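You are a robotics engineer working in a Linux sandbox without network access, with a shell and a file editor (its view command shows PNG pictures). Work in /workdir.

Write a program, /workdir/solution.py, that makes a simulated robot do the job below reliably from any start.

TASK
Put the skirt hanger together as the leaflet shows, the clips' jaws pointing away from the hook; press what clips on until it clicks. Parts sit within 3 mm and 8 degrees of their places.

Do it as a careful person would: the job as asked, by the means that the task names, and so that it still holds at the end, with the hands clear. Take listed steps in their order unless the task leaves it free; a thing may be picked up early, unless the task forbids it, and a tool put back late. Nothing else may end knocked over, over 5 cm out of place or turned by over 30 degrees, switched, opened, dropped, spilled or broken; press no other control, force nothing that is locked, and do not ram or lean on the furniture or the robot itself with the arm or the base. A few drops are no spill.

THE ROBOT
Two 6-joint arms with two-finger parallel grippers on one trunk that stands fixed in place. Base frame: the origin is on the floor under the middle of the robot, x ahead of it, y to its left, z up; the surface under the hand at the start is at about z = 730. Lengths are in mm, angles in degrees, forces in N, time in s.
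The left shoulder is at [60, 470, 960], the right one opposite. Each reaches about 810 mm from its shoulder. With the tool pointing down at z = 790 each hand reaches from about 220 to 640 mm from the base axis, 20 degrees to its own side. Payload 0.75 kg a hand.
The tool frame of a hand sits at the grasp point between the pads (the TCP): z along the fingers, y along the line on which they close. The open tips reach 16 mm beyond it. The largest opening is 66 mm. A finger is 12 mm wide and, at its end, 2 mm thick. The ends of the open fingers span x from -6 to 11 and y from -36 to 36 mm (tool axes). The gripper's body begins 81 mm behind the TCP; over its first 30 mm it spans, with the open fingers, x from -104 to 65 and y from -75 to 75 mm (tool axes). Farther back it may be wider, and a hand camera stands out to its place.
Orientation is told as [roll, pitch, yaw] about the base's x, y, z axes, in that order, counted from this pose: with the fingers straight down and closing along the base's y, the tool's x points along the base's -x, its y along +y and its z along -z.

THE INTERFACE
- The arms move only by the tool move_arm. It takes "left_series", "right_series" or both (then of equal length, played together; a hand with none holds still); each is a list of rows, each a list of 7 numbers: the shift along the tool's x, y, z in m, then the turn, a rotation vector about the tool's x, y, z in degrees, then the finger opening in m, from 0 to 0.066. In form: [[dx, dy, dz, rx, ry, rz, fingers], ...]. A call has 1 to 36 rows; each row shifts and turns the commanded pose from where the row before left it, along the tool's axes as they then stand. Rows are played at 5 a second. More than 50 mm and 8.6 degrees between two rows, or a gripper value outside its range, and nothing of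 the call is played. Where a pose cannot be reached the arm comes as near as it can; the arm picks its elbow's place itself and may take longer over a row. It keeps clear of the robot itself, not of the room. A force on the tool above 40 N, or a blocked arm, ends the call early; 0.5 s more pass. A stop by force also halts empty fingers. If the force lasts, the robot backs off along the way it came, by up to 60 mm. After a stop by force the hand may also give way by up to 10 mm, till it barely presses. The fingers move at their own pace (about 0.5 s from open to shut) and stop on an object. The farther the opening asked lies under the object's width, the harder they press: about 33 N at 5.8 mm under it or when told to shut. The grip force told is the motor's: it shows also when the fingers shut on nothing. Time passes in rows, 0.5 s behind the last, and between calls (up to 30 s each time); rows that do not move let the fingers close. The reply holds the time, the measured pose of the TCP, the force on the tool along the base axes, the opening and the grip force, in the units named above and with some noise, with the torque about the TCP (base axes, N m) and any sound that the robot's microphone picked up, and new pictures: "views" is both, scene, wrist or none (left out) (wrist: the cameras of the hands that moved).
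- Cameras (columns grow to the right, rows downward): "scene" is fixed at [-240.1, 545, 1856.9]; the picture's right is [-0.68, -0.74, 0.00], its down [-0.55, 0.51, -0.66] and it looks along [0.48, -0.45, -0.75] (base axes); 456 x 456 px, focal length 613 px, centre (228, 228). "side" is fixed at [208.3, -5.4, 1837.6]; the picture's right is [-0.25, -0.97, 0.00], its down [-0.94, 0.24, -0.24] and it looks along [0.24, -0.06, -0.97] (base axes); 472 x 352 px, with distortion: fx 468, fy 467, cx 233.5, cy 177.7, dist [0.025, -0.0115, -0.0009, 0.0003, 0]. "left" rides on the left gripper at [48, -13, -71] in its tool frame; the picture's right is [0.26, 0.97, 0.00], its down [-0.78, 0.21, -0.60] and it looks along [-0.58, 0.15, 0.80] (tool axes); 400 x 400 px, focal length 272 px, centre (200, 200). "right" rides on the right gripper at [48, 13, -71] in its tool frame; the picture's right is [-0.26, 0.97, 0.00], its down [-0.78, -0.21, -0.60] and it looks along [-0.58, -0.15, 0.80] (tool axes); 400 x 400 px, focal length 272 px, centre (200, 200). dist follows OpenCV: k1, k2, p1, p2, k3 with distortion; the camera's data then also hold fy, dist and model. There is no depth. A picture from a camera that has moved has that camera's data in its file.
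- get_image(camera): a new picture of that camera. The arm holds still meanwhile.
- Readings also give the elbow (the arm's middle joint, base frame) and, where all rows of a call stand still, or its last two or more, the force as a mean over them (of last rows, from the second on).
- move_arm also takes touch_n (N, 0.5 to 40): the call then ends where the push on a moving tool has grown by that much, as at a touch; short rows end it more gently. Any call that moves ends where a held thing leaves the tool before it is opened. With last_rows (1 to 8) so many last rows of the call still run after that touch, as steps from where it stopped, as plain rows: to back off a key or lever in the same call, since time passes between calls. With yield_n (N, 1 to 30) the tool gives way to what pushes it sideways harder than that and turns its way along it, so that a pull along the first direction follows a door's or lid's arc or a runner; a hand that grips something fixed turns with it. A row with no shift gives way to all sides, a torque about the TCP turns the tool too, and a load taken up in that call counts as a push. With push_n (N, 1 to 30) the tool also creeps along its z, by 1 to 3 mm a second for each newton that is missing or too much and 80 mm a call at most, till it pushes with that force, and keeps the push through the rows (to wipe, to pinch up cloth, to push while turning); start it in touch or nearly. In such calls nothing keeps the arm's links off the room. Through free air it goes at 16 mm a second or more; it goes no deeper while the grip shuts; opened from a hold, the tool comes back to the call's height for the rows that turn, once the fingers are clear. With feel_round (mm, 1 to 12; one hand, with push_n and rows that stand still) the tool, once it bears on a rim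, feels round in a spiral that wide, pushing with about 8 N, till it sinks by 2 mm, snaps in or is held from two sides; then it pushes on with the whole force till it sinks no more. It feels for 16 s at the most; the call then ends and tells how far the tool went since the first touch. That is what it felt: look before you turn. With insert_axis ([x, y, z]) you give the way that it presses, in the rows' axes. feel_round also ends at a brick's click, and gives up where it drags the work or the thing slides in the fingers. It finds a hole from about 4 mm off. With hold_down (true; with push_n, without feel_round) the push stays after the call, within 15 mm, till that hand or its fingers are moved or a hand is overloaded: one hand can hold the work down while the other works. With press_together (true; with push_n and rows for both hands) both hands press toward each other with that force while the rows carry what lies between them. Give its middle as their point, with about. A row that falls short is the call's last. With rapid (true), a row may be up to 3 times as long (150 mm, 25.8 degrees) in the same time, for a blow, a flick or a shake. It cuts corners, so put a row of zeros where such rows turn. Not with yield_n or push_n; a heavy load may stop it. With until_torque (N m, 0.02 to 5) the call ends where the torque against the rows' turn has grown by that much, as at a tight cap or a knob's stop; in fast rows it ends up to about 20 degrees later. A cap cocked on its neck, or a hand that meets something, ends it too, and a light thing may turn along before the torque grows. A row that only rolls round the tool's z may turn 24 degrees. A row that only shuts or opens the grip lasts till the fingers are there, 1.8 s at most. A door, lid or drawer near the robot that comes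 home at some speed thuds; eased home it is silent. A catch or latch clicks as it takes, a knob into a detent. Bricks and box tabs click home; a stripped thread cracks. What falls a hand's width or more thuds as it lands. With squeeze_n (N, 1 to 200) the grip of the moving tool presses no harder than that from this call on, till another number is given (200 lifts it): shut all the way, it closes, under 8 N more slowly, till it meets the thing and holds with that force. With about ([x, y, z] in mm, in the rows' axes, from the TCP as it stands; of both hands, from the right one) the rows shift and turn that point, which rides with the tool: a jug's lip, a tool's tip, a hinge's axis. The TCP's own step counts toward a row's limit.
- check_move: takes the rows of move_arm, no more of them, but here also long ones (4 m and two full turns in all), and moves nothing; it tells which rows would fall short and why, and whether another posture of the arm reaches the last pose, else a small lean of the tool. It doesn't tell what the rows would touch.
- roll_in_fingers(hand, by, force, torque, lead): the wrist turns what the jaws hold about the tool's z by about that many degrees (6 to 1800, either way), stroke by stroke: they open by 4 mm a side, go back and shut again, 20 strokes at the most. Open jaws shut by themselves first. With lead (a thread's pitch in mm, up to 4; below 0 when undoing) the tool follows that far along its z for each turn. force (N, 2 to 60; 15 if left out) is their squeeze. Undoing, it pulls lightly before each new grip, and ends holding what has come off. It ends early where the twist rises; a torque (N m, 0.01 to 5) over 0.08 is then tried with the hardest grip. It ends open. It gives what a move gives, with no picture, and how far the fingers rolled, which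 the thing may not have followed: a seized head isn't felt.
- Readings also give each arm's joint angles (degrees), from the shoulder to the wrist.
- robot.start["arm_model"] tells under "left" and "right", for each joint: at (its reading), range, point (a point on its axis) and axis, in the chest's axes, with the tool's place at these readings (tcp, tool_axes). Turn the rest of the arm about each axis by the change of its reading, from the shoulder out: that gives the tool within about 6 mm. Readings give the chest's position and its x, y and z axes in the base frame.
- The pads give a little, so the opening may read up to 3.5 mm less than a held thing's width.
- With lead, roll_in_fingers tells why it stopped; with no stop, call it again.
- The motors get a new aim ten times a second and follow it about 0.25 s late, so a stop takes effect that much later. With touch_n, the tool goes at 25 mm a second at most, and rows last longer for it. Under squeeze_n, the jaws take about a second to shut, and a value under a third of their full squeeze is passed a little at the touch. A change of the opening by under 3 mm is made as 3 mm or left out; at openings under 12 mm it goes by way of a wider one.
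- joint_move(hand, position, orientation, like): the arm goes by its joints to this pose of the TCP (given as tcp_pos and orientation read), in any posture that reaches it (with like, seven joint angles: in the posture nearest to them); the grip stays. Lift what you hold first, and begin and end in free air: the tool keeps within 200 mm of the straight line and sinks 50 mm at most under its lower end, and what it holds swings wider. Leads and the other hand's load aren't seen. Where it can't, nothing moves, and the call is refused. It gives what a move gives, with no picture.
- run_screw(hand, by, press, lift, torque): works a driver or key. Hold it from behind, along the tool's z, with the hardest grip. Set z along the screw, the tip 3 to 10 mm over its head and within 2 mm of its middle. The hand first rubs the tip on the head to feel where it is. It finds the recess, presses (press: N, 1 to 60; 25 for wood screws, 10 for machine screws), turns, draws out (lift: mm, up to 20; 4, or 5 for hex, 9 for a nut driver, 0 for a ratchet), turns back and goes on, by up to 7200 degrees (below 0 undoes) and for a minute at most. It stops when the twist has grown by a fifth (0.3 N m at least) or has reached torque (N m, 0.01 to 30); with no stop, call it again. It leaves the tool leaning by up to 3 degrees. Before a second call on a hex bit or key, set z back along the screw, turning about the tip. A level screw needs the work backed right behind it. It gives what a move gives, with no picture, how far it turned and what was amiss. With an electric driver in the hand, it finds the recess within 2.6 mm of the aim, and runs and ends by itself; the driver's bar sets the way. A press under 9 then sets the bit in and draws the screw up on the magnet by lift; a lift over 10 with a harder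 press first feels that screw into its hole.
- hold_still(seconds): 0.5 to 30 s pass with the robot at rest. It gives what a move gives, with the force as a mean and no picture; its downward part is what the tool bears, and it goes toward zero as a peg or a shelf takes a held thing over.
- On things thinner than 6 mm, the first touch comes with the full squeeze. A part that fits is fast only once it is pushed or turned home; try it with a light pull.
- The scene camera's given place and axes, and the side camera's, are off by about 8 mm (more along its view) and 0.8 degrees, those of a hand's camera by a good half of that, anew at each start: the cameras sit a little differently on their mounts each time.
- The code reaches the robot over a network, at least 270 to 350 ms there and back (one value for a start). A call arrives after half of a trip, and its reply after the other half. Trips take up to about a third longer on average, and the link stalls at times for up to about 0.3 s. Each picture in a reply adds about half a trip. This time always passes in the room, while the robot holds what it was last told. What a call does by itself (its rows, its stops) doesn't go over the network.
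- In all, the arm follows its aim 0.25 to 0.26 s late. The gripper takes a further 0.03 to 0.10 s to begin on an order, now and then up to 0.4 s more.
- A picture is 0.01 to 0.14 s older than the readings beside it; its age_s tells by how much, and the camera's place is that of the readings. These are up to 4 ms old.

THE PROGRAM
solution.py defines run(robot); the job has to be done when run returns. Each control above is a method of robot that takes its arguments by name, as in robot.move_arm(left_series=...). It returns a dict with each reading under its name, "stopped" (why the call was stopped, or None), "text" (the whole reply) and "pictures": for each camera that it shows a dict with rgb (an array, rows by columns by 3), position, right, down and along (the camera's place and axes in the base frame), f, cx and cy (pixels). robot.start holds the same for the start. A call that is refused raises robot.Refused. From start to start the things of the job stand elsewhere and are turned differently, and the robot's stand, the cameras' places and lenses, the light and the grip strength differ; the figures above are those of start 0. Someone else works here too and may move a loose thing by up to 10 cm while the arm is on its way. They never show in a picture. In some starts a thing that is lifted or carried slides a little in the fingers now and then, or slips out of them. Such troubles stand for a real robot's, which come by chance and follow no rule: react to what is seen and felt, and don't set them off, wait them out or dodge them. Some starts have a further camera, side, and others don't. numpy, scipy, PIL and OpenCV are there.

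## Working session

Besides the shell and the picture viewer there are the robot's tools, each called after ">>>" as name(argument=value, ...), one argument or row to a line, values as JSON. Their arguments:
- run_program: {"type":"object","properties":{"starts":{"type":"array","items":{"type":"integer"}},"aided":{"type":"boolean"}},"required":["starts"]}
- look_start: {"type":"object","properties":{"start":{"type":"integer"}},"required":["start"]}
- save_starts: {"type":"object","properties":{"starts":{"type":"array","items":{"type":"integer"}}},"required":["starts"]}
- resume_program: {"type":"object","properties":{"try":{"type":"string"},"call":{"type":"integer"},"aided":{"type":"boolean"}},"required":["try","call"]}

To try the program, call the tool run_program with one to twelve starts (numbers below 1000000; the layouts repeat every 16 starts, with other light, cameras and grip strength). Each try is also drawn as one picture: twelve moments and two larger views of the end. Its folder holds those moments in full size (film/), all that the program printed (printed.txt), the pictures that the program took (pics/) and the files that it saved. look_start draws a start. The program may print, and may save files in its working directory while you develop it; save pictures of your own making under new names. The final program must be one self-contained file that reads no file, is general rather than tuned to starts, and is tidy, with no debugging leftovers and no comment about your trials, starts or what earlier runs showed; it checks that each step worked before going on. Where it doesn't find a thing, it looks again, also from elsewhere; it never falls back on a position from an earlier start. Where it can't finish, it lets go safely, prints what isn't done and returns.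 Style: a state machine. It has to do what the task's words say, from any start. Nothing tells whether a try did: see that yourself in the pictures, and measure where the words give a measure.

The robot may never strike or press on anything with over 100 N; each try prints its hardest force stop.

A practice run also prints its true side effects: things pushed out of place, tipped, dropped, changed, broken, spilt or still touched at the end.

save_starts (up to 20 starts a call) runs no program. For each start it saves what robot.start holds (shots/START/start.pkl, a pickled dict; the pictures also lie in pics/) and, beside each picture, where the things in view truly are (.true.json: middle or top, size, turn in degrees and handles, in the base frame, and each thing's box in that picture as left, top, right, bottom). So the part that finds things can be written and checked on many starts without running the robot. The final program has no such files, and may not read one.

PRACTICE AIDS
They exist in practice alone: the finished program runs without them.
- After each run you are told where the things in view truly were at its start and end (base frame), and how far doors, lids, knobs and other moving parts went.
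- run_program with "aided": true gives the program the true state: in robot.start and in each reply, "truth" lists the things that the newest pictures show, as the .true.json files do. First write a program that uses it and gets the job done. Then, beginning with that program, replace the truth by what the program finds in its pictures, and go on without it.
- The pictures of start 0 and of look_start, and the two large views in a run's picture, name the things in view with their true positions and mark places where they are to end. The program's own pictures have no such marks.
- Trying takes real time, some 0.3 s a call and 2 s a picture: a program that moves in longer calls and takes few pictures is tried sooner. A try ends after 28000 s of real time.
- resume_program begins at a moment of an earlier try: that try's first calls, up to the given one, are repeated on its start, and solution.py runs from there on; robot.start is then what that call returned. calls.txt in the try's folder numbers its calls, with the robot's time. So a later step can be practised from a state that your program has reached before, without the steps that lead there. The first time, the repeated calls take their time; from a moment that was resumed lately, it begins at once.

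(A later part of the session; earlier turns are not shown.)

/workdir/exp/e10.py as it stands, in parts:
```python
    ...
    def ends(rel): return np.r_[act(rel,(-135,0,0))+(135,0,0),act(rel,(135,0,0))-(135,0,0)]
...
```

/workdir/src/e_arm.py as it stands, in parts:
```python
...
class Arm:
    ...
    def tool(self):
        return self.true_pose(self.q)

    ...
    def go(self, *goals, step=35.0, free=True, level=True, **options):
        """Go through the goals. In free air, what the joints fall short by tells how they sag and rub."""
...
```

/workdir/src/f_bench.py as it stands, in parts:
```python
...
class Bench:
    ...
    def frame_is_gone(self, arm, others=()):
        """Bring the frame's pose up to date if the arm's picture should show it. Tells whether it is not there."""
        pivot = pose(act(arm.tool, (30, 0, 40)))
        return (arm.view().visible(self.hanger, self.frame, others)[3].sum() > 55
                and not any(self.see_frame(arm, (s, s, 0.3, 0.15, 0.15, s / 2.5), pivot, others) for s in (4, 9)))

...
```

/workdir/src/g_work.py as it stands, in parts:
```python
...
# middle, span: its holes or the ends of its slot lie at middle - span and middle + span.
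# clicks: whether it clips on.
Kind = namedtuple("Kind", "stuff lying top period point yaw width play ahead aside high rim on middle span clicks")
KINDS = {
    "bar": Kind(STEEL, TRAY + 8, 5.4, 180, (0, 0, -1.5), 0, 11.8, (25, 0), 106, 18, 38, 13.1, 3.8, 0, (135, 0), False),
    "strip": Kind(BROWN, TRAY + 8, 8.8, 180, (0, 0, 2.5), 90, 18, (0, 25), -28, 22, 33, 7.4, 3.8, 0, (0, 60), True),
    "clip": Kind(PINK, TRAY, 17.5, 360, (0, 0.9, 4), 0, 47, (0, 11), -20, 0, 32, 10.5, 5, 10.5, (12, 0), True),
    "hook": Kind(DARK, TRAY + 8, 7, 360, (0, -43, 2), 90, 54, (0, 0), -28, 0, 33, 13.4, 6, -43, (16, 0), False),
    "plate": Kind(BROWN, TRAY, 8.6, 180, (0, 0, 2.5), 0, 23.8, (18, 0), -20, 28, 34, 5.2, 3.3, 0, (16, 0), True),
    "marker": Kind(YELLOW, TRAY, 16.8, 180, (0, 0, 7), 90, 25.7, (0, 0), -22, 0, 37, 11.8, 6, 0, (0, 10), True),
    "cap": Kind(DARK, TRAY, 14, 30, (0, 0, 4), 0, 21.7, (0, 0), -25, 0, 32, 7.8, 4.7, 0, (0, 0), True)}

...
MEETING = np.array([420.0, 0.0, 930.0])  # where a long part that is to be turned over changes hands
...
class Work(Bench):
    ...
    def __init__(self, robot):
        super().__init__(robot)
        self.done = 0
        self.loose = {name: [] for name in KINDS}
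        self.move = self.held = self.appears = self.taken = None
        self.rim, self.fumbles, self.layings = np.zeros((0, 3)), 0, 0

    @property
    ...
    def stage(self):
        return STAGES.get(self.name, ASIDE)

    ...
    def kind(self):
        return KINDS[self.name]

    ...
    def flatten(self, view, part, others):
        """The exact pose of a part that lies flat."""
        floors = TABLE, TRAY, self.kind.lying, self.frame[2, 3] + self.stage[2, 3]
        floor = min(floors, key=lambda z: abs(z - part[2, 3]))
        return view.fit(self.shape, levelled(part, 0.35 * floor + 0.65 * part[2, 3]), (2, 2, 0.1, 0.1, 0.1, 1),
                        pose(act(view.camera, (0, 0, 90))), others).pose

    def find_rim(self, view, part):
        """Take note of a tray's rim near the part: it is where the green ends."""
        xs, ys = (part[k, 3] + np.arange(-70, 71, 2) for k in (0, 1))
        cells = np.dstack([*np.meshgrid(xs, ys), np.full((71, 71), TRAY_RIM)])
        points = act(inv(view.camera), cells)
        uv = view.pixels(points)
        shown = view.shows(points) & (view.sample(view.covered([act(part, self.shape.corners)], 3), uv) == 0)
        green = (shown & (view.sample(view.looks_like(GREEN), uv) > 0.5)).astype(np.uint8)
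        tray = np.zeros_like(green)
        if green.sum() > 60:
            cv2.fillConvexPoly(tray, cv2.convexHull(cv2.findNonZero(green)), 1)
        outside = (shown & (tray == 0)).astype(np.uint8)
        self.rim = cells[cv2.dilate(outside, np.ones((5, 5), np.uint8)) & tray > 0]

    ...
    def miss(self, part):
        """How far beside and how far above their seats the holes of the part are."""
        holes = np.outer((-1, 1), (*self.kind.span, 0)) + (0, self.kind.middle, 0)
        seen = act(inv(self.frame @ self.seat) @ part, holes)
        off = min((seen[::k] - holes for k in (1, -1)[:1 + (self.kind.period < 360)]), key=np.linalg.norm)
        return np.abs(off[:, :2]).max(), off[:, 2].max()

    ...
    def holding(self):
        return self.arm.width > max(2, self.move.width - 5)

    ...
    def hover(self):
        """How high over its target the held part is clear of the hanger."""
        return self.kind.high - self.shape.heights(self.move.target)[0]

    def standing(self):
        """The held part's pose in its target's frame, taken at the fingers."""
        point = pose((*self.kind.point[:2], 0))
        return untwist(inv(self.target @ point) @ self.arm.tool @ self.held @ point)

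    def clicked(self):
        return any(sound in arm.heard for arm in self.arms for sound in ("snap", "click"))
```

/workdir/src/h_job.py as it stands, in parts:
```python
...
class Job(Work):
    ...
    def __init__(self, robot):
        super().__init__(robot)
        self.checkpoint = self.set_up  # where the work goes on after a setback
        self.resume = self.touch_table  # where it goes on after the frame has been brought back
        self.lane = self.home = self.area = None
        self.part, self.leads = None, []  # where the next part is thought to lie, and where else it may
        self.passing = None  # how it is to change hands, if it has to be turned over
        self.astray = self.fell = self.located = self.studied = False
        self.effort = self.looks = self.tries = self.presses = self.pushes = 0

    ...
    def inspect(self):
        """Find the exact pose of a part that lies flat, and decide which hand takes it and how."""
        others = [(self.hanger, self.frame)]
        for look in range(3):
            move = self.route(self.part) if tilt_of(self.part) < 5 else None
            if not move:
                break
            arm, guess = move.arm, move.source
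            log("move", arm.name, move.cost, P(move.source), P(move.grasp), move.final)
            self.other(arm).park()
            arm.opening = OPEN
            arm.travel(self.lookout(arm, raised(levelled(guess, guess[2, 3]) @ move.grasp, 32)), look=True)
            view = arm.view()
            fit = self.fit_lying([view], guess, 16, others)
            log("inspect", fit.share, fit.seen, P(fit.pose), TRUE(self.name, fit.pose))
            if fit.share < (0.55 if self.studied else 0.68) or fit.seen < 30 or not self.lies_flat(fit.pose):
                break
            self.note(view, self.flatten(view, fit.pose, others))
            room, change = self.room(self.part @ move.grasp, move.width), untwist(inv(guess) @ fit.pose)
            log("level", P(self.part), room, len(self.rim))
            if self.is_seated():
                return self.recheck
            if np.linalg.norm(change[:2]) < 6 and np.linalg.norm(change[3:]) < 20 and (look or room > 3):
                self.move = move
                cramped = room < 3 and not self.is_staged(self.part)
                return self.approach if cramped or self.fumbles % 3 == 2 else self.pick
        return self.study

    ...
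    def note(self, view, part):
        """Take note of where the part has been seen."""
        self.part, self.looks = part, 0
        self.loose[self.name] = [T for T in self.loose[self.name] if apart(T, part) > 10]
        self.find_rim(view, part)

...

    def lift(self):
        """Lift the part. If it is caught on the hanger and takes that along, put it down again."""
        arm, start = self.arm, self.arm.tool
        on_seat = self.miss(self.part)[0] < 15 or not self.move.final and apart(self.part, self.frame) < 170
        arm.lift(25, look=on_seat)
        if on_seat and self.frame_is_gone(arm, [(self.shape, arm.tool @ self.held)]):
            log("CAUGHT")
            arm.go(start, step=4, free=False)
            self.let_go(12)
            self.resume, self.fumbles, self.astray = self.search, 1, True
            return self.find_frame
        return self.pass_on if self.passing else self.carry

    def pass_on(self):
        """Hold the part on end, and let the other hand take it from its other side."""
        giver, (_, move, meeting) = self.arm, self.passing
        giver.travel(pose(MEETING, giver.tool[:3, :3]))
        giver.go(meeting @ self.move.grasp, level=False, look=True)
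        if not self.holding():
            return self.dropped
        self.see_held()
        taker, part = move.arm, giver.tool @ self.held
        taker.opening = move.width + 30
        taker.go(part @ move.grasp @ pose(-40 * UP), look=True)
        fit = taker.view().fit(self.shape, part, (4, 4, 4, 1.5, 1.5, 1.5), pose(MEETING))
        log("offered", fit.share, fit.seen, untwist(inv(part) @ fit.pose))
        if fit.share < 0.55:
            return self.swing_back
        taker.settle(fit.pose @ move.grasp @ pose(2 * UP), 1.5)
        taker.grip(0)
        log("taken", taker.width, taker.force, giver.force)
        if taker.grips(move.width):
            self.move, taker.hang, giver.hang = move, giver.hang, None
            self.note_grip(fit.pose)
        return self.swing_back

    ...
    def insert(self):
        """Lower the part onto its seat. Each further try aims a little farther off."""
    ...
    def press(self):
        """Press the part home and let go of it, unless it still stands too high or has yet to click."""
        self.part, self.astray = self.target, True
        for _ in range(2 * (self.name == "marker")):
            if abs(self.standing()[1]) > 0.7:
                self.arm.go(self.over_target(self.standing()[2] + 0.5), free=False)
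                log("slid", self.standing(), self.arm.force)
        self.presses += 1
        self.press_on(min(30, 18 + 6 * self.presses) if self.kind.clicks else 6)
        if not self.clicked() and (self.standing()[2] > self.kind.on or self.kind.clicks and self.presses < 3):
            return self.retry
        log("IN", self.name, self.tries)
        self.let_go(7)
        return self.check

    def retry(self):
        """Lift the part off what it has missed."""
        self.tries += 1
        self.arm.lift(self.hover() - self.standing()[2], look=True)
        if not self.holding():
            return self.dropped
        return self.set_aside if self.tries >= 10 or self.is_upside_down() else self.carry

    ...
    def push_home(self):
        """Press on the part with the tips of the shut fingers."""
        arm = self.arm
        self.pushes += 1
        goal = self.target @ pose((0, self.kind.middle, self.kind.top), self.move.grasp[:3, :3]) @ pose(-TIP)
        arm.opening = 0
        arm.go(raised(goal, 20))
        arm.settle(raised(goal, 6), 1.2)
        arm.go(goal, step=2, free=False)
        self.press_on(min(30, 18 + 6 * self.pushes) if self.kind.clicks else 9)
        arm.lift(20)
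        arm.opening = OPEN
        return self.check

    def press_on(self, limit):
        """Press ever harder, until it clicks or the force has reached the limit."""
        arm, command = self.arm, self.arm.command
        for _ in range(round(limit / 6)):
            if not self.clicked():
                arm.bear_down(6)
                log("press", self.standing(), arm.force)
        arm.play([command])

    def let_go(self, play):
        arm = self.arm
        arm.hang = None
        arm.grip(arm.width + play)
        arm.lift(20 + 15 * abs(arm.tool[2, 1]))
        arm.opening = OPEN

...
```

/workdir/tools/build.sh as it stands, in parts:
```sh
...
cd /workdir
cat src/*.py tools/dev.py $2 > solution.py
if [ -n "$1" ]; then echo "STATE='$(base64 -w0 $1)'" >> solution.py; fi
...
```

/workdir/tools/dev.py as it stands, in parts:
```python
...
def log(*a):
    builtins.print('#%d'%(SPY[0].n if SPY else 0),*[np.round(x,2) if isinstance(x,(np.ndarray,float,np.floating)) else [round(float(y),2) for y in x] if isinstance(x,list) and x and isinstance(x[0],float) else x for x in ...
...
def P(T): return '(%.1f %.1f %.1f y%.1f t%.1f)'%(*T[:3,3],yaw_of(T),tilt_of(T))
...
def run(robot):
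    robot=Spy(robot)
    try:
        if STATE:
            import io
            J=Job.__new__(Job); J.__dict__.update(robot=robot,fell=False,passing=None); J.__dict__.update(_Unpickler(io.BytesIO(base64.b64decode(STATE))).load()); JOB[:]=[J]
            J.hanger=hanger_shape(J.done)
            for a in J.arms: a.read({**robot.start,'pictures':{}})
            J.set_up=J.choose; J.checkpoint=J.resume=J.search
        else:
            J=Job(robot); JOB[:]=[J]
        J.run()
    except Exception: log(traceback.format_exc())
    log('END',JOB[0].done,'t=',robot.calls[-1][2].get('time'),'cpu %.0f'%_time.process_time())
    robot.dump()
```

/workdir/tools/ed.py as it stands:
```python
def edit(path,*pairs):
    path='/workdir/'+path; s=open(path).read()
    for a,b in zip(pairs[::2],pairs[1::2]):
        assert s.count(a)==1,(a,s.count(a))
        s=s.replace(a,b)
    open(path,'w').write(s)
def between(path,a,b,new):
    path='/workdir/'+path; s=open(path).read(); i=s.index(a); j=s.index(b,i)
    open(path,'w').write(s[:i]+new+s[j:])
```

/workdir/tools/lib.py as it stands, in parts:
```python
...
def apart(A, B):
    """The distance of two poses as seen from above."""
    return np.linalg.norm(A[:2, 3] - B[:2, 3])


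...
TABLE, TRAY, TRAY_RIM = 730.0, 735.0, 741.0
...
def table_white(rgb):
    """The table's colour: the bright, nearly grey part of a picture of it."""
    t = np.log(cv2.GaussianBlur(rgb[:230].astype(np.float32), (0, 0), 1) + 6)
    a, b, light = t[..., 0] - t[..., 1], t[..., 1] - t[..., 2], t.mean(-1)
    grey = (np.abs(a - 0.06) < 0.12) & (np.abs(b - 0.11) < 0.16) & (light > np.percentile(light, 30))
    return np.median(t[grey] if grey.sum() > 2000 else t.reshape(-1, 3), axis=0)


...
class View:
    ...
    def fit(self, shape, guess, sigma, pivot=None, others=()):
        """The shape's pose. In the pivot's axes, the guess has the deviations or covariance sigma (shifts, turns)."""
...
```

```bash
cd /workdir && python3 - <<'E'
import sys; sys.path.insert(0,'tools')
from ed import *
edit('src/g_work.py',
'''        floors = TABLE, TRAY, self.kind.lying, self.frame[2, 3] + self.stage[2, 3]
''','''        floors = (TRAY, self.kind.lying) if self.on_tray else (TABLE, self.frame[2, 3] + self.stage[2, 3])
''',
'''    def find_rim(self, view, part):
        """Take note of a tray's rim near the part: it is where the green ends."""''','''    def find_tray(self, view, part):
        """Take note of whether the part lies on a tray, and of the rim near it: that is where the green ends."""''',
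'''        self.rim = cells[''','''        self.on_tray, self.rim = tray[35, 35] > 0, cells[''',
'''        self.rim, self.fumbles, self.layings = np.zeros((0, 3)), 0, 0
''','''        self.on_tray, self.rim = False, np.zeros((0, 3))
        self.fumbles = self.layings = 0
''')
edit('src/h_job.py','self.find_rim(view, part)','self.find_tray(view, part)',
'''            self.note(view, self.flatten(view, fit.pose, others))
''','''            self.note(view, fit.pose)
            self.part = self.flatten(view, fit.pose, others)
''','log("level", P(self.part), room, len(self.rim))','log("level", P(self.part), room, len(self.rim), self.on_tray)')
E
tools/build.sh; awk '{n=substr($1,2)+0} n>=437 && n<=503' runs/048_start309/out.txt | grep -Ev "STATE|held" | cut -c1-110;  python3 tools/see.py 048_start309 438 475 2.0 3 170,0,370,200
```

```text
#437 grip 22.8 [ 1.9 -1.2  3.9]
#437 appears [-0.61  0.25 -0.72 -0.01  1.15  0.12] 0.77
#440 see frame right 404.64 0.68 [ 0.52  0.03  0.53 -0.37 -0.04 -0.06]
#440 see frame right 122.37 0.69 [-0.76 -0.53 -0.82  0.36  0.1   0.02]
#442 hover [-0.32 -0.78  8.49 -0.23 -0.22  0.03] 
#443 probe [-2.19  0.75  8.08  0.16  0.58  0.14] [-3.  -2.  10.9]
#445 see frame right 415.47 0.73 [-1.2   2.52  1.39 -0.57 -0.01  0.17]
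#445 see frame right 122.65 0.64 [-0.16  0.05 -1.45  0.59  0.07 -0.06]
#452 hover [-0.12 -0.69  9.12 -0.16 -0.17  0.06] 
#453 probe [-0.79  0.08  7.99  0.23  0.63  0.16] [-5.6 -3.1 12.7]
#455 see frame right 407.83 0.76 [-0.55  0.88  1.63 -0.63 -0.06  0.17]
#455 see frame right 118.85 0.73 [ 0.05  0.03 -1.63  0.64  0.06 -0.04]
#457 hover [ 0.08 -0.28  8.34 -0.09  0.04 -0.13] 
#458 probe [-1.89  0.98  8.09  0.4   0.55 -0.16] [-2.8 -2.5 12. ]
#460 see frame right 420.44 0.74 [-1.04  1.18  1.54 -0.68 -0.03  0.29]
#460 see frame right 123.76 0.69 [-0.51 -0.01 -1.48  0.67 -0.04  0.02]
#463 hover [ 0.66 -0.42  8.51 -0.07  0.11  0.09] 
#464 probe [-1.65  2.4   7.58  0.61  0.43 -0.08] [-6.  -6.3  8.3]
#466 see frame right 414.09 0.72 [-1.29  1.97  1.56 -0.67 -0.01  0.24]
#466 see frame right 120.25 0.75 [ 0.16  0.   -1.65  0.68  0.11 -0.03]
#469 hover [-0.03  1.    7.94  0.    0.07 -0.09] 
#470 probe [-0.31  1.1   7.73 -0.   -0.02 -0.19] [-6.8 -7.4 12.5]
#472 see frame right 437.37 0.72 [-0.85 -0.08  1.64 -0.66 -0.12  0.19]
#472 see frame right 128.46 0.66 [-0.25 -0.03 -1.56  0.65  0.02 -0.03]
#474 hover [ 0.44  1.17  9.33 -0.19  0.11 -0.09] 
#475 probe [-0.54  2.24  7.52  0.3   0.31  0.02] [-6.8 -6.4 12.5]
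#477 see frame right 423.9 0.77 [-0.67  1.04  1.56 -0.63  0.02  0.17]
#477 see frame right 118.59 0.7 [-0.03 -0.04 -1.6   0.63  0.03 -0.09]
#481 hover [ 1.02 -1.57  8.08 -0.22  0.14 -0.52] 
#482 probe [-0.18  0.21  7.12  0.37  0.54 -0.35] [ 0.1 -1.  10.7]
#484 see frame right 447.86 0.76 [-0.9   1.56  1.55 -0.64 -0.08  0.47]
#484 see frame right 116.11 0.71 [-0.18 -0.06 -1.51  0.64  0.04 -0.08]
#487 hover [-0.06 -1.31  9.79 -0.1  -0.18  0.1 ] 
#488 probe [-1.41  0.23  7.26  0.27  0.53 -0.4 ] [-0.2 -1.4 11.5]
#490 see frame right 443.99 0.76 [-1.83  1.43  1.74 -0.73  0.07  0.11]
#490 see frame right 116.2 0.7 [-0.19 -0.03 -1.75  0.74 -0.06 -0.05]
#492 hover [ 1.16 -0.77  8.69  0.09 -0.04  0.22] 
#493 probe [-0.87  1.85  4.38  0.37  0.25  0.43] [-4.5 -2.6  4. ]
#494 down [-1.17  2.41  3.49  0.55  0.75 -0.02] [3.3 2.8 7.3]
#495 press [-0.62  2.3   3.25  0.75  0.46  0.31] [-0.9  0.1 13.4]
#496 press [-0.26  2.27  3.03  1.44 -0.03  1.09] [ 0.   4.6 18.1]
#497 press [ 1.33  1.71  1.99  2.17 -1.28  1.89] [-0.8  2.6 23.8]
#498      t=1207.8 move_arm   {'heard': 'snap'}
#498 press [ 2.13  1.74  1.13  2.6  -1.86  2.47] [ 5.6  8.9 28.8]
#499      t=1209.3 move_arm   {'heard': 'snap'}
#499 IN plate 8
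#502 see frame right 551.01 0.71 [ 4.04  1.44  1.44 -0.35 -0.24  0.02]
#502 CHECK plate 0.93 [-1.48  0.82  2.87  0.    1.    1.23] 
#502 MARK 13 t= 1215.7 cpu 55
#502 drag left (-135.0 -50.2 17.2 y0.0 t180.0) 2 2
6 views
```

View /workdir/v/m.png

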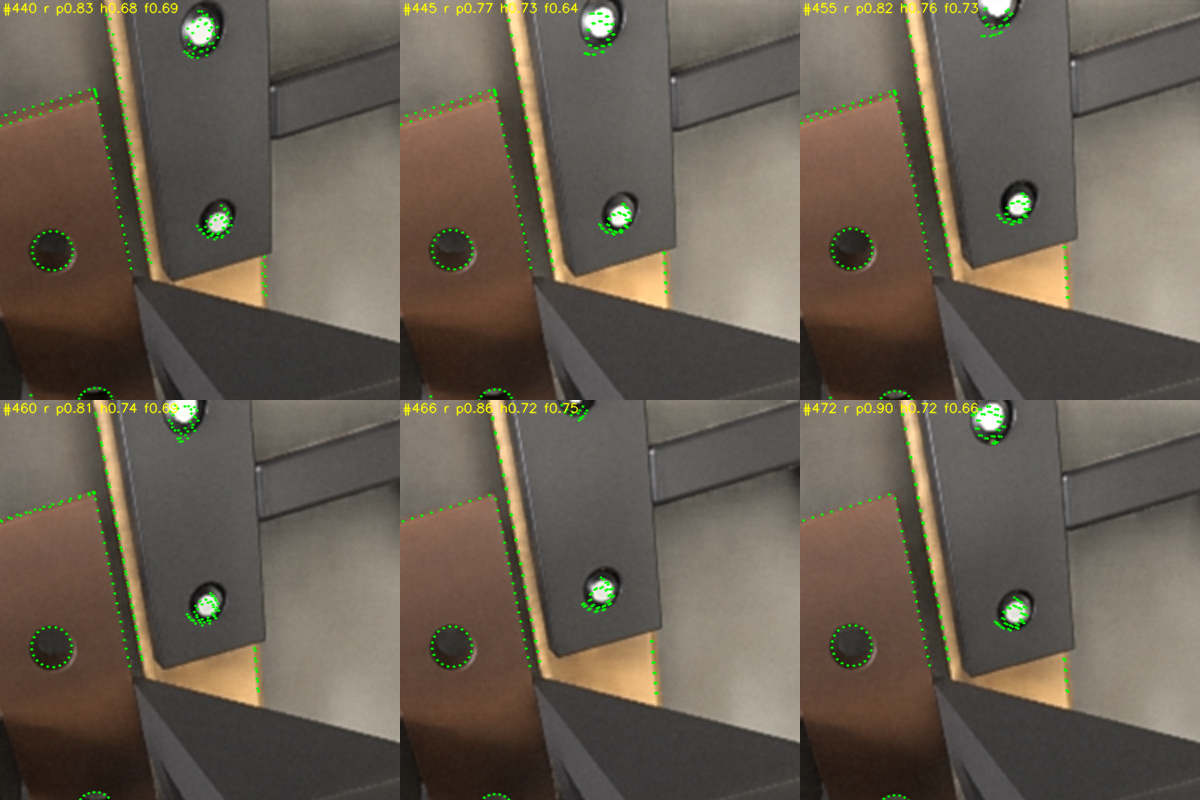

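```bash
cd /workdir && cat > tools/snaps.py <<'E'
import glob,sys,collections
C=collections.defaultdict(collections.Counter)
for pre in sys.argv[1:]:
  for f in sorted(glob.glob(f'/workdir/runs/{pre}_*/out.txt')):
    s=[]
    for l in open(f):
        if "'heard'" in l: s.append(l.split("'heard': '")[1].split("'")[0].replace(', ','+'))
        elif ' MARK ' in l: C[l.split()[2]][' / '.join(s)]+=1; s=[]
for k,v in C.items(): print(k,dict(v))
E
python3 tools/snaps.py 040 044 048
```

```text
ready {'': 34}
1 {'': 34}
2 {'': 34}
3 {'': 34}
4 {'snap': 33}
5 {'snap': 33}
6 {'snap': 33}
7 {'snap': 33}
8 {'snap': 33}
9 {'snap': 33}
10 {'snap': 33}
11 {'snap': 33}
12 {'': 33}
13 {'snap+snap': 32, 'snap / snap': 1}
14 {'snap': 33}
15 {'snap': 33}
16 {'snap': 33}
```

```bash
cd /workdir && python3 - <<'E'
import sys,re; sys.path.insert(0,'tools')
from ed import *
edit('src/g_work.py',
'# clicks: whether it clips on.','# clicks: how often it clicks as it clips on.',
'(135, 0), False)','(135, 0), 0)','(0, 60), True)','(0, 60), 1)','(12, 0), True)','(12, 0), 1)','(16, 0), False)','(16, 0), 0)',
'(16, 0), True)','(16, 0), 2)','(0, 10), True)','(0, 10), 1)','(0, 0), True)','(0, 0), 1)',
'''    def clicked(self):
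        return any(sound in arm.heard for arm in self.arms for sound in ("snap", "click"))
''','''    def is_caught(self):
        """Tells whether the frame has left its place as the held part was lifted off it."""
        return self.frame_is_gone(self.arm, [(self.shape, self.arm.tool @ self.held)])

    def clicked(self):
        """How many clicks have been heard since the part was taken."""
        return sum(arm.heard.count(sound) for arm in self.arms for sound in ("snap", "click"))
''')
between('src/h_job.py','    def lift(self):','    def pass_on(self):','''    def lift(self):
        """Lift the part, and see that it comes free if it lay on the hanger."""
        on_hanger = self.miss(self.part)[0] < 15 or not self.move.final and apart(self.part, self.frame) < 170
        self.footing = self.arm.tool
        self.arm.lift(25, look=on_hanger)
        if on_hanger and self.is_caught():
            return self.put_back
        return self.pass_on if self.passing else self.carry

    def put_back(self):
        """The part has taken the hanger along. Put it down again."""
        log("CAUGHT")
        self.arm.go(self.footing, step=4, free=False)
        self.part, self.fumbles, self.astray = self.arm.tool @ self.held, 1, True
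        self.let_go(12)
        self.resume = self.check if self.clicked() and self.move.final else self.search
        return self.find_frame

''')
edit('src/h_job.py',
'''        self.tries += 1
        self.arm.lift(self.hover() - self.standing()[2], look=True)
        if not self.holding():
            return self.dropped
''','''        self.tries, self.footing = self.tries + 1, self.arm.tool
        self.arm.lift(self.hover() - self.standing()[2], look=True)
        if not self.holding():
            return self.dropped
        if self.clicked() or self.is_caught():
            return self.put_back
''',
'''        self.passing = None  # how it is to change hands, if it has to be turned over
''','''        self.passing = None  # how it is to change hands, if it has to be turned over
        self.footing = None  # the tool's pose before it last lifted the part
''',
'''        self.press_on(min(30, 18 + 6 * self.presses) if self.kind.clicks else 6)''','''        self.press_on(18 + 6 * self.presses if self.kind.clicks else 6)''',
'''        self.press_on(min(30, 18 + 6 * self.pushes) if self.kind.clicks else 9)''','''        self.press_on(18 + 6 * self.pushes if self.kind.clicks else 12)''',
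'''        """Press ever harder, until it clicks or the force has reached the limit."""
        arm, command = self.arm, self.arm.command
        for _ in range(round(limit / 6)):
            if not self.clicked():
''','''        """Press ever harder until the part has clicked home: up to the limit, and beyond it after a first click."""
        arm, command = self.arm, self.arm.command
        for force in range(6, 31, 6):
            if self.clicked() < self.kind.clicks if self.clicked() else force <= limit:
''',
'''            return self.dropped
        if self.arm.tool[2, 3] > MEETING[2] - 50''','''            return self.dropped
        if self.clicked() and self.move.final:
            return self.press
        if self.arm.tool[2, 3] > MEETING[2] - 50''')
edit('tools/dev.py','fell=False,passing=None','fell=False,passing=None,on_tray=False')
E
tools/build.sh; awk 'length>120 {print FILENAME": "FNR}' src/*.py; grep -n "clicked\|heard" src/*.py
```

```text
src/e_arm.py:112:        self.opening, self.hang, self.heard = OPEN, None, ""
src/e_arm.py:126:        self.heard += str(reply.get("heard", ""))
src/g_work.py:385:    def clicked(self):
src/g_work.py:386:        """How many clicks have been heard since the part was taken."""
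src/g_work.py:387:        return sum(arm.heard.count(sound) for arm in self.arms for sound in ("snap", "click"))
src/h_job.py:251:        self.left.heard = self.right.heard = ""
src/h_job.py:270:        self.resume = self.check if self.clicked() and self.move.final else self.search
src/h_job.py:376:        return self.press if self.clicked() or self.standing()[2] < limit else self.retry
src/h_job.py:387:        if not self.clicked() and (self.standing()[2] > self.kind.on or self.kind.clicks and self.presses < 3):
src/h_job.py:399:        if self.clicked() or self.is_caught():
src/h_job.py:422:        """Press ever harder until the part has clicked home: up to the limit, and beyond it after a first click."""
src/h_job.py:425:            if self.clicked() < self.kind.clicks if self.clicked() else force <= limit:
src/h_job.py:438:        """See that the part is on its seat, and that it has clicked if it clips on."""
src/h_job.py:446:        fit = self.fit_lying([arm.view()], self.target, 0 if self.clicked() else 30)
src/h_job.py:450:        if not self.clicked() and (self.kind.clicks or not in_place or above > 2 + self.kind.rim / 2):
src/h_job.py:458:        self.left.heard = self.right.heard = ""
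src/h_job.py:481:            return self.check if self.clicked() and self.move and self.move.final else self.checkpoint
src/h_job.py:485:        if self.clicked() and self.move.final:
```

```bash
cd /workdir && python3 - <<'E'
import sys,re; sys.path.insert(0,'tools')
from ed import *
edit('src/h_job.py','if self.clicked() < self.kind.clicks if self.clicked() else force <= limit:','if 0 < self.clicked() < self.kind.clicks or not self.clicked() and force <= limit:')
E
tools/build.sh; python3 tools/final.py /tmp/f.py
```

```text
LEFT P
longest line 120 lines 2093
```

>>> run_program(
  starts=[301,168,309,311,304,160],
)

```text
start 301: the program ran to its end; ended at 1119 s after 459 calls; force stops 0; side effects: none; picture: runs/049_start301/film.png
truly, at the start (base frame, mm): hanger frame middle [457.0, -85.0, 741.0], turned -13.0 degrees; clip bar middle [450.0, 180.0, 748.0], turned 0.0 degrees; clip bar middle [450.0, 223.0, 748.0], turned 0.0 degrees; clip bar middle [450.0, 266.0, 748.0], turned 0.0 degrees; side strip middle [450.0, 310.0, 747.0], turned -90.0 degrees; side strip middle [450.0, 356.0, 747.0], turned -90.0 degrees; skirt clip middle [340.0, -318.0, 745.0], turned -89.0 degrees; skirt clip middle [337.0, -391.0, 745.0], turned -98.0 degrees; skirt clip middle [333.0, -467.0, 745.0], turned -91.0 degrees; skirt clip middle [405.0, -336.0, 745.0], turned -144.0 degrees; skirt clip middle [415.0, -395.0, 745.0], turned -98.0 degrees; skirt clip middle [411.0, -471.0, 745.0], turned -91.0 degrees; hanger hook middle [539.0, -346.0, 746.0], turned -93.0 degrees; head plate middle [471.0, -458.0, 739.0], turned -93.0 degrees; size marker middle [522.0, -461.0, 743.0], turned -93.0 degrees; corner cap middle [590.0, -427.0,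 742.0], turned -13.0 degrees
truly, at the end (base frame, mm): hanger frame middle [387.0, -83.0, 741.0], turned -89.0 degrees; clip bar middle [423.0, -82.0, 743.0], turned -89.0 degrees; clip bar middle [363.0, -83.0, 743.0], turned -89.0 degrees; clip bar middle [302.0, -84.0, 743.0], turned -89.0 degrees; side strip middle [365.0, -218.0, 749.0], turned 91.0 degrees; side strip middle [361.0, 52.0, 749.0], turned -89.0 degrees; skirt clip middle [412.0, -7.0, 743.0], turned -88.0 degrees; skirt clip middle [294.0, -159.0, 743.0], turned -90.0 degrees; skirt clip middle [352.0, -8.0, 743.0], turned -90.0 degrees; skirt clip middle [292.0, -9.0, 743.0], turned -89.0 degrees; skirt clip middle [414.0, -157.0, 743.0], turned -90.0 degrees; skirt clip middle [354.0, -158.0, 743.0], turned -90.0 degrees; hanger hook middle [517.0, -80.0, 742.0], turned -88.0 degrees; head plate middle [473.0, -81.0, 751.0], turned -89.0 degrees; size marker middle [501.0, -81.0, 744.0], turned -90.0 degrees; corner cap middle [475.0, -216.0, 745.0], turned 17.0 degrees
The hanger is assembled.

start 168: the program ran to its end; ended at 1392 s after 548 calls; force stops 0; side effects: none; picture: runs/049_start168/film.png
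truly, at the start (base frame, mm): hanger frame middle [399.0, -151.0, 741.0], turned 169.0 degrees; clip bar middle [400.0, 80.0, 748.0], turned 0.0 degrees; clip bar middle [400.0, 123.0, 748.0], turned 0.0 degrees; clip bar middle [400.0, 166.0, 748.0], turned 0.0 degrees; side strip middle [400.0, 210.0, 747.0], turned -90.0 degrees; side strip middle [400.0, 256.0, 747.0], turned -90.0 degrees; skirt clip middle [285.0, -421.0, 745.0], turned -86.0 degrees; skirt clip middle [285.0, -494.0, 745.0], turned -95.0 degrees; skirt clip middle [285.0, -570.0, 745.0], turned -88.0 degrees; skirt clip middle [359.0, -435.0, 745.0], turned 12.0 degrees; skirt clip middle [363.0, -494.0, 745.0], turned -95.0 degrees; skirt clip middle [363.0, -570.0, 745.0], turned -88.0 degrees; hanger hook middle [484.0, -440.0, 746.0], turned -90.0 degrees; head plate middle [422.0, -555.0, 739.0], turned -90.0 degrees; size marker middle [473.0, -555.0, 743.0], turned -90.0 degrees; corner cap middle [525.0, -525.0, 742.0], turned 0.0 degrees
truly, at the end (base frame, mm): hanger frame middle [379.0, -115.0, 741.0], turned -91.0 degrees; clip bar middle [415.0, -116.0, 743.0], turned -91.0 degrees; clip bar middle [355.0, -115.0, 743.0], turned -91.0 degrees; clip bar middle [295.0, -113.0, 743.0], turned -91.0 degrees; side strip middle [352.0, -249.0, 749.0], turned 89.0 degrees; side strip middle [358.0, 21.0, 749.0], turned -91.0 degrees; skirt clip middle [403.0, -190.0, 743.0], turned -91.0 degrees; skirt clip middle [346.0, -39.0, 743.0], turned -91.0 degrees; skirt clip middle [283.0, -188.0, 743.0], turned -91.0 degrees; skirt clip middle [406.0, -41.0, 743.0], turned -91.0 degrees; skirt clip middle [286.0, -38.0, 743.0], turned -91.0 degrees; skirt clip middle [343.0, -189.0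, 743.0], turned -92.0 degrees; hanger hook middle [509.0, -118.0, 742.0], turned -92.0 degrees; head plate middle [465.0, -117.0, 751.0], turned 89.0 degrees; size marker middle [493.0, -117.0, 744.0], turned -91.0 degrees; corner cap middle [468.0, 18.0, 745.0], turned 119.0 degrees
The hanger is assembled.

start 309: the program ran to its end; ended at 1367 s after 575 calls; force stops 0; side effects: none; picture: runs/049_start309/film.png
truly, at the start (base frame, mm): hanger frame middle [443.0, -58.0, 741.0], turned -34.0 degrees; clip bar middle [450.0, 180.0, 748.0], turned 0.0 degrees; clip bar middle [450.0, 223.0, 748.0], turned 0.0 degrees; clip bar middle [450.0, 266.0, 748.0], turned 0.0 degrees; side strip middle [450.0, 310.0, 747.0], turned -90.0 degrees; side strip middle [450.0, 356.0, 747.0], turned -90.0 degrees; skirt clip middle [331.0, -322.0, 745.0], turned -86.0 degrees; skirt clip middle [330.0, -395.0, 745.0], turned -95.0 degrees; skirt clip middle [329.0, -472.0, 745.0], turned -88.0 degrees; skirt clip middle [409.0, -322.0, 745.0], turned -86.0 degrees; skirt clip middle [408.0, -396.0, 745.0], turned -95.0 degrees; skirt clip middle [407.0, -472.0, 745.0], turned -88.0 degrees; hanger hook middle [530.0, -343.0, 746.0], turned -90.0 degrees; head plate middle [466.0, -457.0, 739.0], turned -90.0 degrees; size marker middle [517.0, -458.0, 743.0], turned -90.0 degrees; corner cap middle [570.0, -428.0, 742.0], turned 0.0 degrees
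truly, at the end (base frame, mm): hanger frame middle [372.0, -93.0, 741.0], turned -90.0 degrees; clip bar middle [408.0, -92.0, 743.0], turned -90.0 degrees; clip bar middle [348.0, -93.0, 743.0], turned -90.0 degrees; clip bar middle [288.0, -94.0, 743.0], turned -90.0 degrees; side strip middle [348.0, -228.0, 749.0], turned -89.0 degrees; side strip middle [347.0, 42.0, 749.0], turned -89.0 degrees; skirt clip middle [397.0, -18.0, 743.0], turned -90.0 degrees; skirt clip middle [337.0, -18.0, 743.0], turned -90.0 degrees; skirt clip middle [277.0, -19.0, 743.0], turned -90.0 degrees; skirt clip middle [398.0, -168.0, 743.0], turned -90.0 degrees; skirt clip middle [338.0, -168.0, 743.0], turned -90.0 degrees; skirt clip middle [278.0, -169.0, 743.0], turned -90.0 degrees; hanger hook middle [502.0, -91.0, 742.0], turned -88.0 degrees; head plate middle [458.0, -92.0, 751.0], turned -88.0 degrees; size marker middle [485.0, -91.0, 744.0], turned 90.0 degrees; corner cap middle [457.0, 43.0, 745.0], turned 61.0 degrees
The hanger is assembled.

start 311: the program ran to its end; ended at 1811 s after 575 calls; force stops 0; side effects: none; picture: runs/049_start311/film.png
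truly, at the start (base frame, mm): hanger frame middle [511.0, -78.0, 741.0], turned 97.0 degrees; clip bar middle [450.0, 180.0, 748.0], turned 0.0 degrees; clip bar middle [450.0, 223.0, 748.0], turned 0.0 degrees; clip bar middle [450.0, 266.0, 748.0], turned 0.0 degrees; side strip middle [450.0, 310.0, 747.0], turned -90.0 degrees; side strip middle [450.0, 356.0, 747.0], turned -90.0 degrees; skirt clip middle [335.0, -321.0, 745.0], turned -86.0 degrees; skirt clip middle [335.0, -394.0, 745.0], turned -95.0 degrees; skirt clip middle [335.0, -470.0, 745.0], turned -88.0 degrees; skirt clip middle [411.0, -322.0, 745.0], turned 108.0 degrees; skirt clip middle [411.0, -412.0, 745.0], turned -83.0 degrees; skirt clip middle [413.0, -470.0, 745.0], turned -88.0 degrees; hanger hook middle [534.0, -340.0, 746.0], turned -90.0 degrees; head plate middle [472.0, -455.0, 739.0], turned -90.0 degrees; size marker middle [523.0, -455.0, 743.0], turned -90.0 degrees; corner cap middle [637.0, -506.0, 737.0], turned 12.0 degrees
truly, at the end (base frame, mm): hanger frame middle [391.0, -63.0, 741.0], turned -90.0 degrees; clip bar middle [307.0, -62.0, 743.0], turned -90.0 degrees; clip bar middle [427.0, -63.0, 743.0], turned -90.0 degrees; clip bar middle [367.0, -62.0, 743.0], turned -90.0 degrees; side strip middle [367.0, 72.0, 749.0], turned -90.0 degrees; side strip middle [366.0, -198.0, 749.0], turned 90.0 degrees; skirt clip middle [417.0, 12.0, 743.0], turned -89.0 degrees; skirt clip middle [357.0, 12.0, 743.0], turned -90.0 degrees; skirt clip middle [356.0, -138.0, 743.0], turned -90.0 degrees; skirt clip middle [416.0, -138.0, 743.0], turned -90.0 degrees; skirt clip middle [296.0, -137.0, 743.0], turned -91.0 degrees; skirt clip middle [297.0, 12.0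, 743.0], turned -90.0 degrees; hanger hook middle [521.0, -63.0, 742.0], turned -90.0 degrees; head plate middle [477.0, -63.0, 751.0], turned -90.0 degrees; size marker middle [505.0, -63.0, 744.0], turned 90.0 degrees; corner cap middle [477.0, 72.0, 745.0], turned 43.0 degrees
The hanger is assembled.

start 304: the program ran to its end; ended at 1044 s after 429 calls; force stops 0; side effects: none; picture: runs/049_start304/film.png
truly, at the start (base frame, mm): hanger frame middle [410.0, -50.0, 741.0], turned -90.0 degrees; clip bar middle [450.0, 180.0, 748.0], turned 0.0 degrees; clip bar middle [450.0, 223.0, 748.0], turned 0.0 degrees; clip bar middle [450.0, 266.0, 748.0], turned 0.0 degrees; side strip middle [450.0, 310.0, 747.0], turned -90.0 degrees; side strip middle [450.0, 356.0, 747.0], turned -90.0 degrees; skirt clip middle [335.0, -321.0, 745.0], turned -86.0 degrees; skirt clip middle [335.0, -394.0, 745.0], turned -95.0 degrees; skirt clip middle [335.0, -470.0, 745.0], turned -88.0 degrees; skirt clip middle [413.0, -321.0, 745.0], turned -86.0 degrees; skirt clip middle [413.0, -394.0, 745.0], turned -95.0 degrees; skirt clip middle [413.0, -470.0, 745.0], turned -88.0 degrees; hanger hook middle [534.0, -340.0, 746.0], turned -90.0 degrees; head plate middle [472.0, -455.0, 739.0], turned -90.0 degrees; size marker middle [523.0, -455.0, 743.0], turned -90.0 degrees; corner cap middle [575.0, -425.0, 742.0], turned 0.0 degrees
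truly, at the end (base frame, mm): hanger frame middle [383.0, -92.0, 741.0], turned -91.0 degrees; clip bar middle [419.0, -93.0, 743.0], turned -91.0 degrees; clip bar middle [359.0, -92.0, 743.0], turned -91.0 degrees; clip bar middle [299.0, -91.0, 743.0], turned -91.0 degrees; side strip middle [355.0, -227.0, 749.0], turned 89.0 degrees; side strip middle [362.0, 43.0, 749.0], turned -91.0 degrees; skirt clip middle [347.0, -167.0, 743.0], turned -92.0 degrees; skirt clip middle [290.0, -15.0, 743.0], turned -91.0 degrees; skirt clip middle [287.0, -165.0, 743.0], turned -92.0 degrees; skirt clip middle [410.0, -18.0, 743.0], turned -90.0 degrees; skirt clip middle [407.0, -168.0, 743.0], turned -92.0 degrees; skirt clip middle [350.0, -17.0, 743.0], turned -92.0 degrees; hanger hook middle [513.0, -95.0, 742.0], turned -91.0 degrees; head plate middle [469.0, -94.0, 751.0], turned -92.0 degrees; size marker middle [497.0, -95.0, 744.0], turned 90.0 degrees; corner cap middle [472.0, 40.0, 745.0], turned 29.0 degrees
The hanger is assembled.

start 160: the program ran to its end; ended at 1082 s after 462 calls; force stops 0; side effects: none; picture: runs/049_start160/film.png
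truly, at the start (base frame, mm): hanger frame middle [410.0, -50.0, 741.0], turned -90.0 degrees; clip bar middle [450.0, 180.0, 748.0], turned 0.0 degrees; clip bar middle [450.0, 223.0, 748.0], turned 0.0 degrees; clip bar middle [450.0, 266.0, 748.0], turned 0.0 degrees; side strip middle [450.0, 310.0, 747.0], turned -90.0 degrees; side strip middle [450.0, 356.0, 747.0], turned -90.0 degrees; skirt clip middle [335.0, -321.0, 745.0], turned -86.0 degrees; skirt clip middle [335.0, -394.0, 745.0], turned -95.0 degrees; skirt clip middle [335.0, -470.0, 745.0], turned -88.0 degrees; skirt clip middle [413.0, -321.0, 745.0], turned -86.0 degrees; skirt clip middle [413.0, -394.0, 745.0], turned -95.0 degrees; skirt clip middle [413.0, -470.0, 745.0], turned -88.0 degrees; hanger hook middle [534.0, -340.0, 746.0], turned -90.0 degrees; head plate middle [472.0, -455.0, 739.0], turned -90.0 degrees; size marker middle [523.0, -455.0, 743.0], turned -90.0 degrees; corner cap middle [575.0, -425.0, 742.0], turned 0.0 degrees
truly, at the end (base frame, mm): hanger frame middle [391.0, -89.0, 741.0], turned -88.0 degrees; clip bar middle [427.0, -88.0, 743.0], turned -88.0 degrees; clip bar middle [367.0, -89.0, 743.0], turned -88.0 degrees; clip bar middle [307.0, -92.0, 743.0], turned -88.0 degrees; side strip middle [371.0, -225.0, 749.0], turned 92.0 degrees; side strip middle [362.0, 45.0, 749.0], turned -88.0 degrees; skirt clip middle [419.0, -163.0, 743.0], turned -88.0 degrees; skirt clip middle [294.0, -17.0, 743.0], turned -89.0 degrees; skirt clip middle [299.0, -167.0, 743.0], turned -88.0 degrees; skirt clip middle [414.0, -13.0, 743.0], turned -88.0 degrees; skirt clip middle [354.0, -15.0, 743.0], turned -88.0 degrees; skirt clip middle [359.0, -165.0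, 743.0], turned -89.0 degrees; hanger hook middle [521.0, -84.0, 742.0], turned -87.0 degrees; head plate middle [476.0, -86.0, 751.0], turned -88.0 degrees; size marker middle [504.0, -85.0, 744.0], turned -89.0 degrees; corner cap middle [472.0, 49.0, 745.0], turned 93.0 degrees
The hanger is assembled.
```

```bash
cd /workdir; rm -rf /tmp/src_049; cp -r src /tmp/src_049; python3 tools/sum.py 049; python3 tools/ins.py 049 | grep -Ev "^    " | cut -c1-150
```

```text
049_start160 re:63 1:48[t1] 2:32 3:17 4:34 5:18 6:20 7:23[t1] 8:20 9:20 10:20 11:19 12:31[t2] 13:30[t1] 14:20 15:20 16:26 ||  #462 END 16 t= 1081.5 cpu 54
049_start168 re:95[ff] 1:47[t1] 2:54[SETBA@150 SETBA@152 SETBA@154 SETBA@156 SETBA@158 SETBA@160 SETBA@162 SETBA@164 SETBA@166 SETBA@168] 3:65[SETBA@204 SETBA@206 SETBA@208 SETBA@210 SETBA@212 SETBA@214 SETBA@216 SETBA@218 SETBA@220 SETBA@222 SETBA@224 SETBA@226 SETBA@228 SETBA@230 SETBA@232] 4:37 5:19 6:22 7:19 8:25[SETBA@361 s] 9:18 10:18 11:17 12:25[t1] 13:20 14:21 15:25 16:20 ||  #548 END 16 t= 1392.0 cpu 76
049_start301 re:60 1:42 2:36 3:21 4:32 5:22 6:19 7:25 8:19 9:21 10:20 11:20 12:22 13:23 14:36[t3] 15:21 16:19 ||  #459 END 16 t= 1118.9 cpu 56
049_start304 re:65 1:33 2:36 3:34 4:32 5:20 6:21 7:18 8:21 9:16 10:18 11:17 12:16 13:20 14:22 15:19 16:20 ||  #429 END 16 t= 1043.9 cpu 51
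049_start309 re:60 1:39 2:51[RESCU@110] 3:44[t1] 4:34 5:21 6:28[t1] 7:20 8:22 9:17 10:25[t1] 11:18 12:41[t2 ff] 13:68[t7] 14:34 15:25 16:27[ff] ||  #575 END 16 t= 1367.1 cpu 70
049_start311 re:70 1:43[ff] 2:45[t1] 3:25[s] 4:38[RESCU@185] 5:29[s] 6:26 7:18 8:27 9:22 10:20 11:37[RESCU@371] 12:29[t1] 13:33[t1] 14:32[s] 15:31[s] 16:49[s*2] ||  #575 END 16 t= 1810.8 cpu 214
bar 18 first-try 0.78 mean tries 1.22 app mean [-0.6  -0.01  0.17] sd [1.18 0.14 1.16]
strip 12 first-try 1.00 mean tries 1.00 app mean [ 0.31  0.02 -0.57] sd [0.48 0.17 0.66]
clip 36 first-try 0.92 mean tries 1.08 app mean [ 0.86 -0.03 -0.97] sd [0.6  0.18 0.48]
hook 6 first-try 0.33 mean tries 2.00 app mean [-0.23  0.17 -0.52] sd [0.72 0.09 0.59]
plate 6 first-try 0.50 mean tries 2.50 app mean [ 0.15 -0.16 -0.48] sd [0.66 0.13 1.06]
marker 6 first-try 0.83 mean tries 1.50 app mean [-0.94 -0.04  0.33] sd [0.59 0.09 0.77]
cap 12 first-try 1.00 mean tries 1.00 app mean [-0.96 -0.15 -0.04] sd [0.71 0.09 0.76]
049_start301 388 marker right [-0.85 -0.17 -0.05 -0.03 -1.91 -0.02] 4 True [ 9.8 10.3 11.1  6. ]
049_start309 425 plate right [-1.11 -0.42  1.27  0.12 -0.86  0.13] 8 True [7.8 7.7 7.7 7.4 7.9 7.5 6.2 3.8]
```

```bash
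cd /workdir && grep -c CAUGHT runs/049_*/out.txt; grep SETBACK runs/049_start168/out.txt | cut -c1-200; cat tools/show.sh; wc -l src/*.py
```

```text
runs/049_start160/out.txt:0
runs/049_start168/out.txt:0
runs/049_start301/out.txt:0
runs/049_start304/out.txt:0
runs/049_start309/out.txt:0
runs/049_start311/out.txt:0
#150 SETBACK carry:1940 travel:915 go:854
#152 SETBACK carry:1940 travel:915 go:854
#154 SETBACK carry:1940 travel:915 go:854
#156 SETBACK carry:1940 travel:915 go:854
#158 SETBACK carry:1940 travel:915 go:854
#160 SETBACK carry:1940 travel:915 go:854
#162 SETBACK carry:1940 travel:915 go:854
#164 SETBACK carry:1940 travel:915 go:854
#166 SETBACK carry:1940 travel:915 go:854
#168 SETBACK carry:1940 travel:915 go:854
#204 SETBACK carry:1940 travel:915 go:854
#206 SETBACK carry:1940 travel:915 go:854
#208 SETBACK carry:1940 travel:915 go:854
#210 SETBACK carry:1940 travel:915 go:854
#212 SETBACK carry:1940 travel:915 go:854
#214 SETBACK carry:1940 travel:915 go:854
#216 SETBACK carry:1940 travel:915 go:854
#218 SETBACK carry:1940 travel:915 go:854
#220 SETBACK carry:1940 travel:915 go:854
#222 SETBACK carry:1940 travel:915 go:854
#224 SETBACK carry:1940 travel:915 go:854
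#226 SETBACK carry:1940 travel:915 go:854
#228 SETBACK carry:1940 travel:915 go:854
#230 SETBACK carry:1940 travel:915 go:854
#232 SETBACK carry:1940 travel:915 go:854
#361 SETBACK pick:1855 descend:876 settle:869 go:854
show () 
{ 
    awk -v a=$2 -v b=$3 '{n=substr($1,2)+0} n>=a && n<=b' runs/$1/out.txt | grep -Ev "STATE|^#[0-9]+ (level|see frame|hover|press|appears|held) " | cut -c1-${W:-185};
    echo
}
brief ()
{
    W=${W:-160} show "$@" | grep -Ev "^#[0-9]* (probe|down|move|sight|gripped|dragged|MARK|IN|slid) " | awk '{k=$0; sub(/^#[0-9]+ /,"",k)} k!=p{print} {p=k}' | head -${N:-70}
}
   102 src/a_geom.py
   117 src/b_shapes.py
   120 src/c_parts.py
   266 src/d_vision.py
   362 src/e_arm.py
   266 src/f_bench.py
   389 src/g_work.py
   512 src/h_job.py
  2134 total
```

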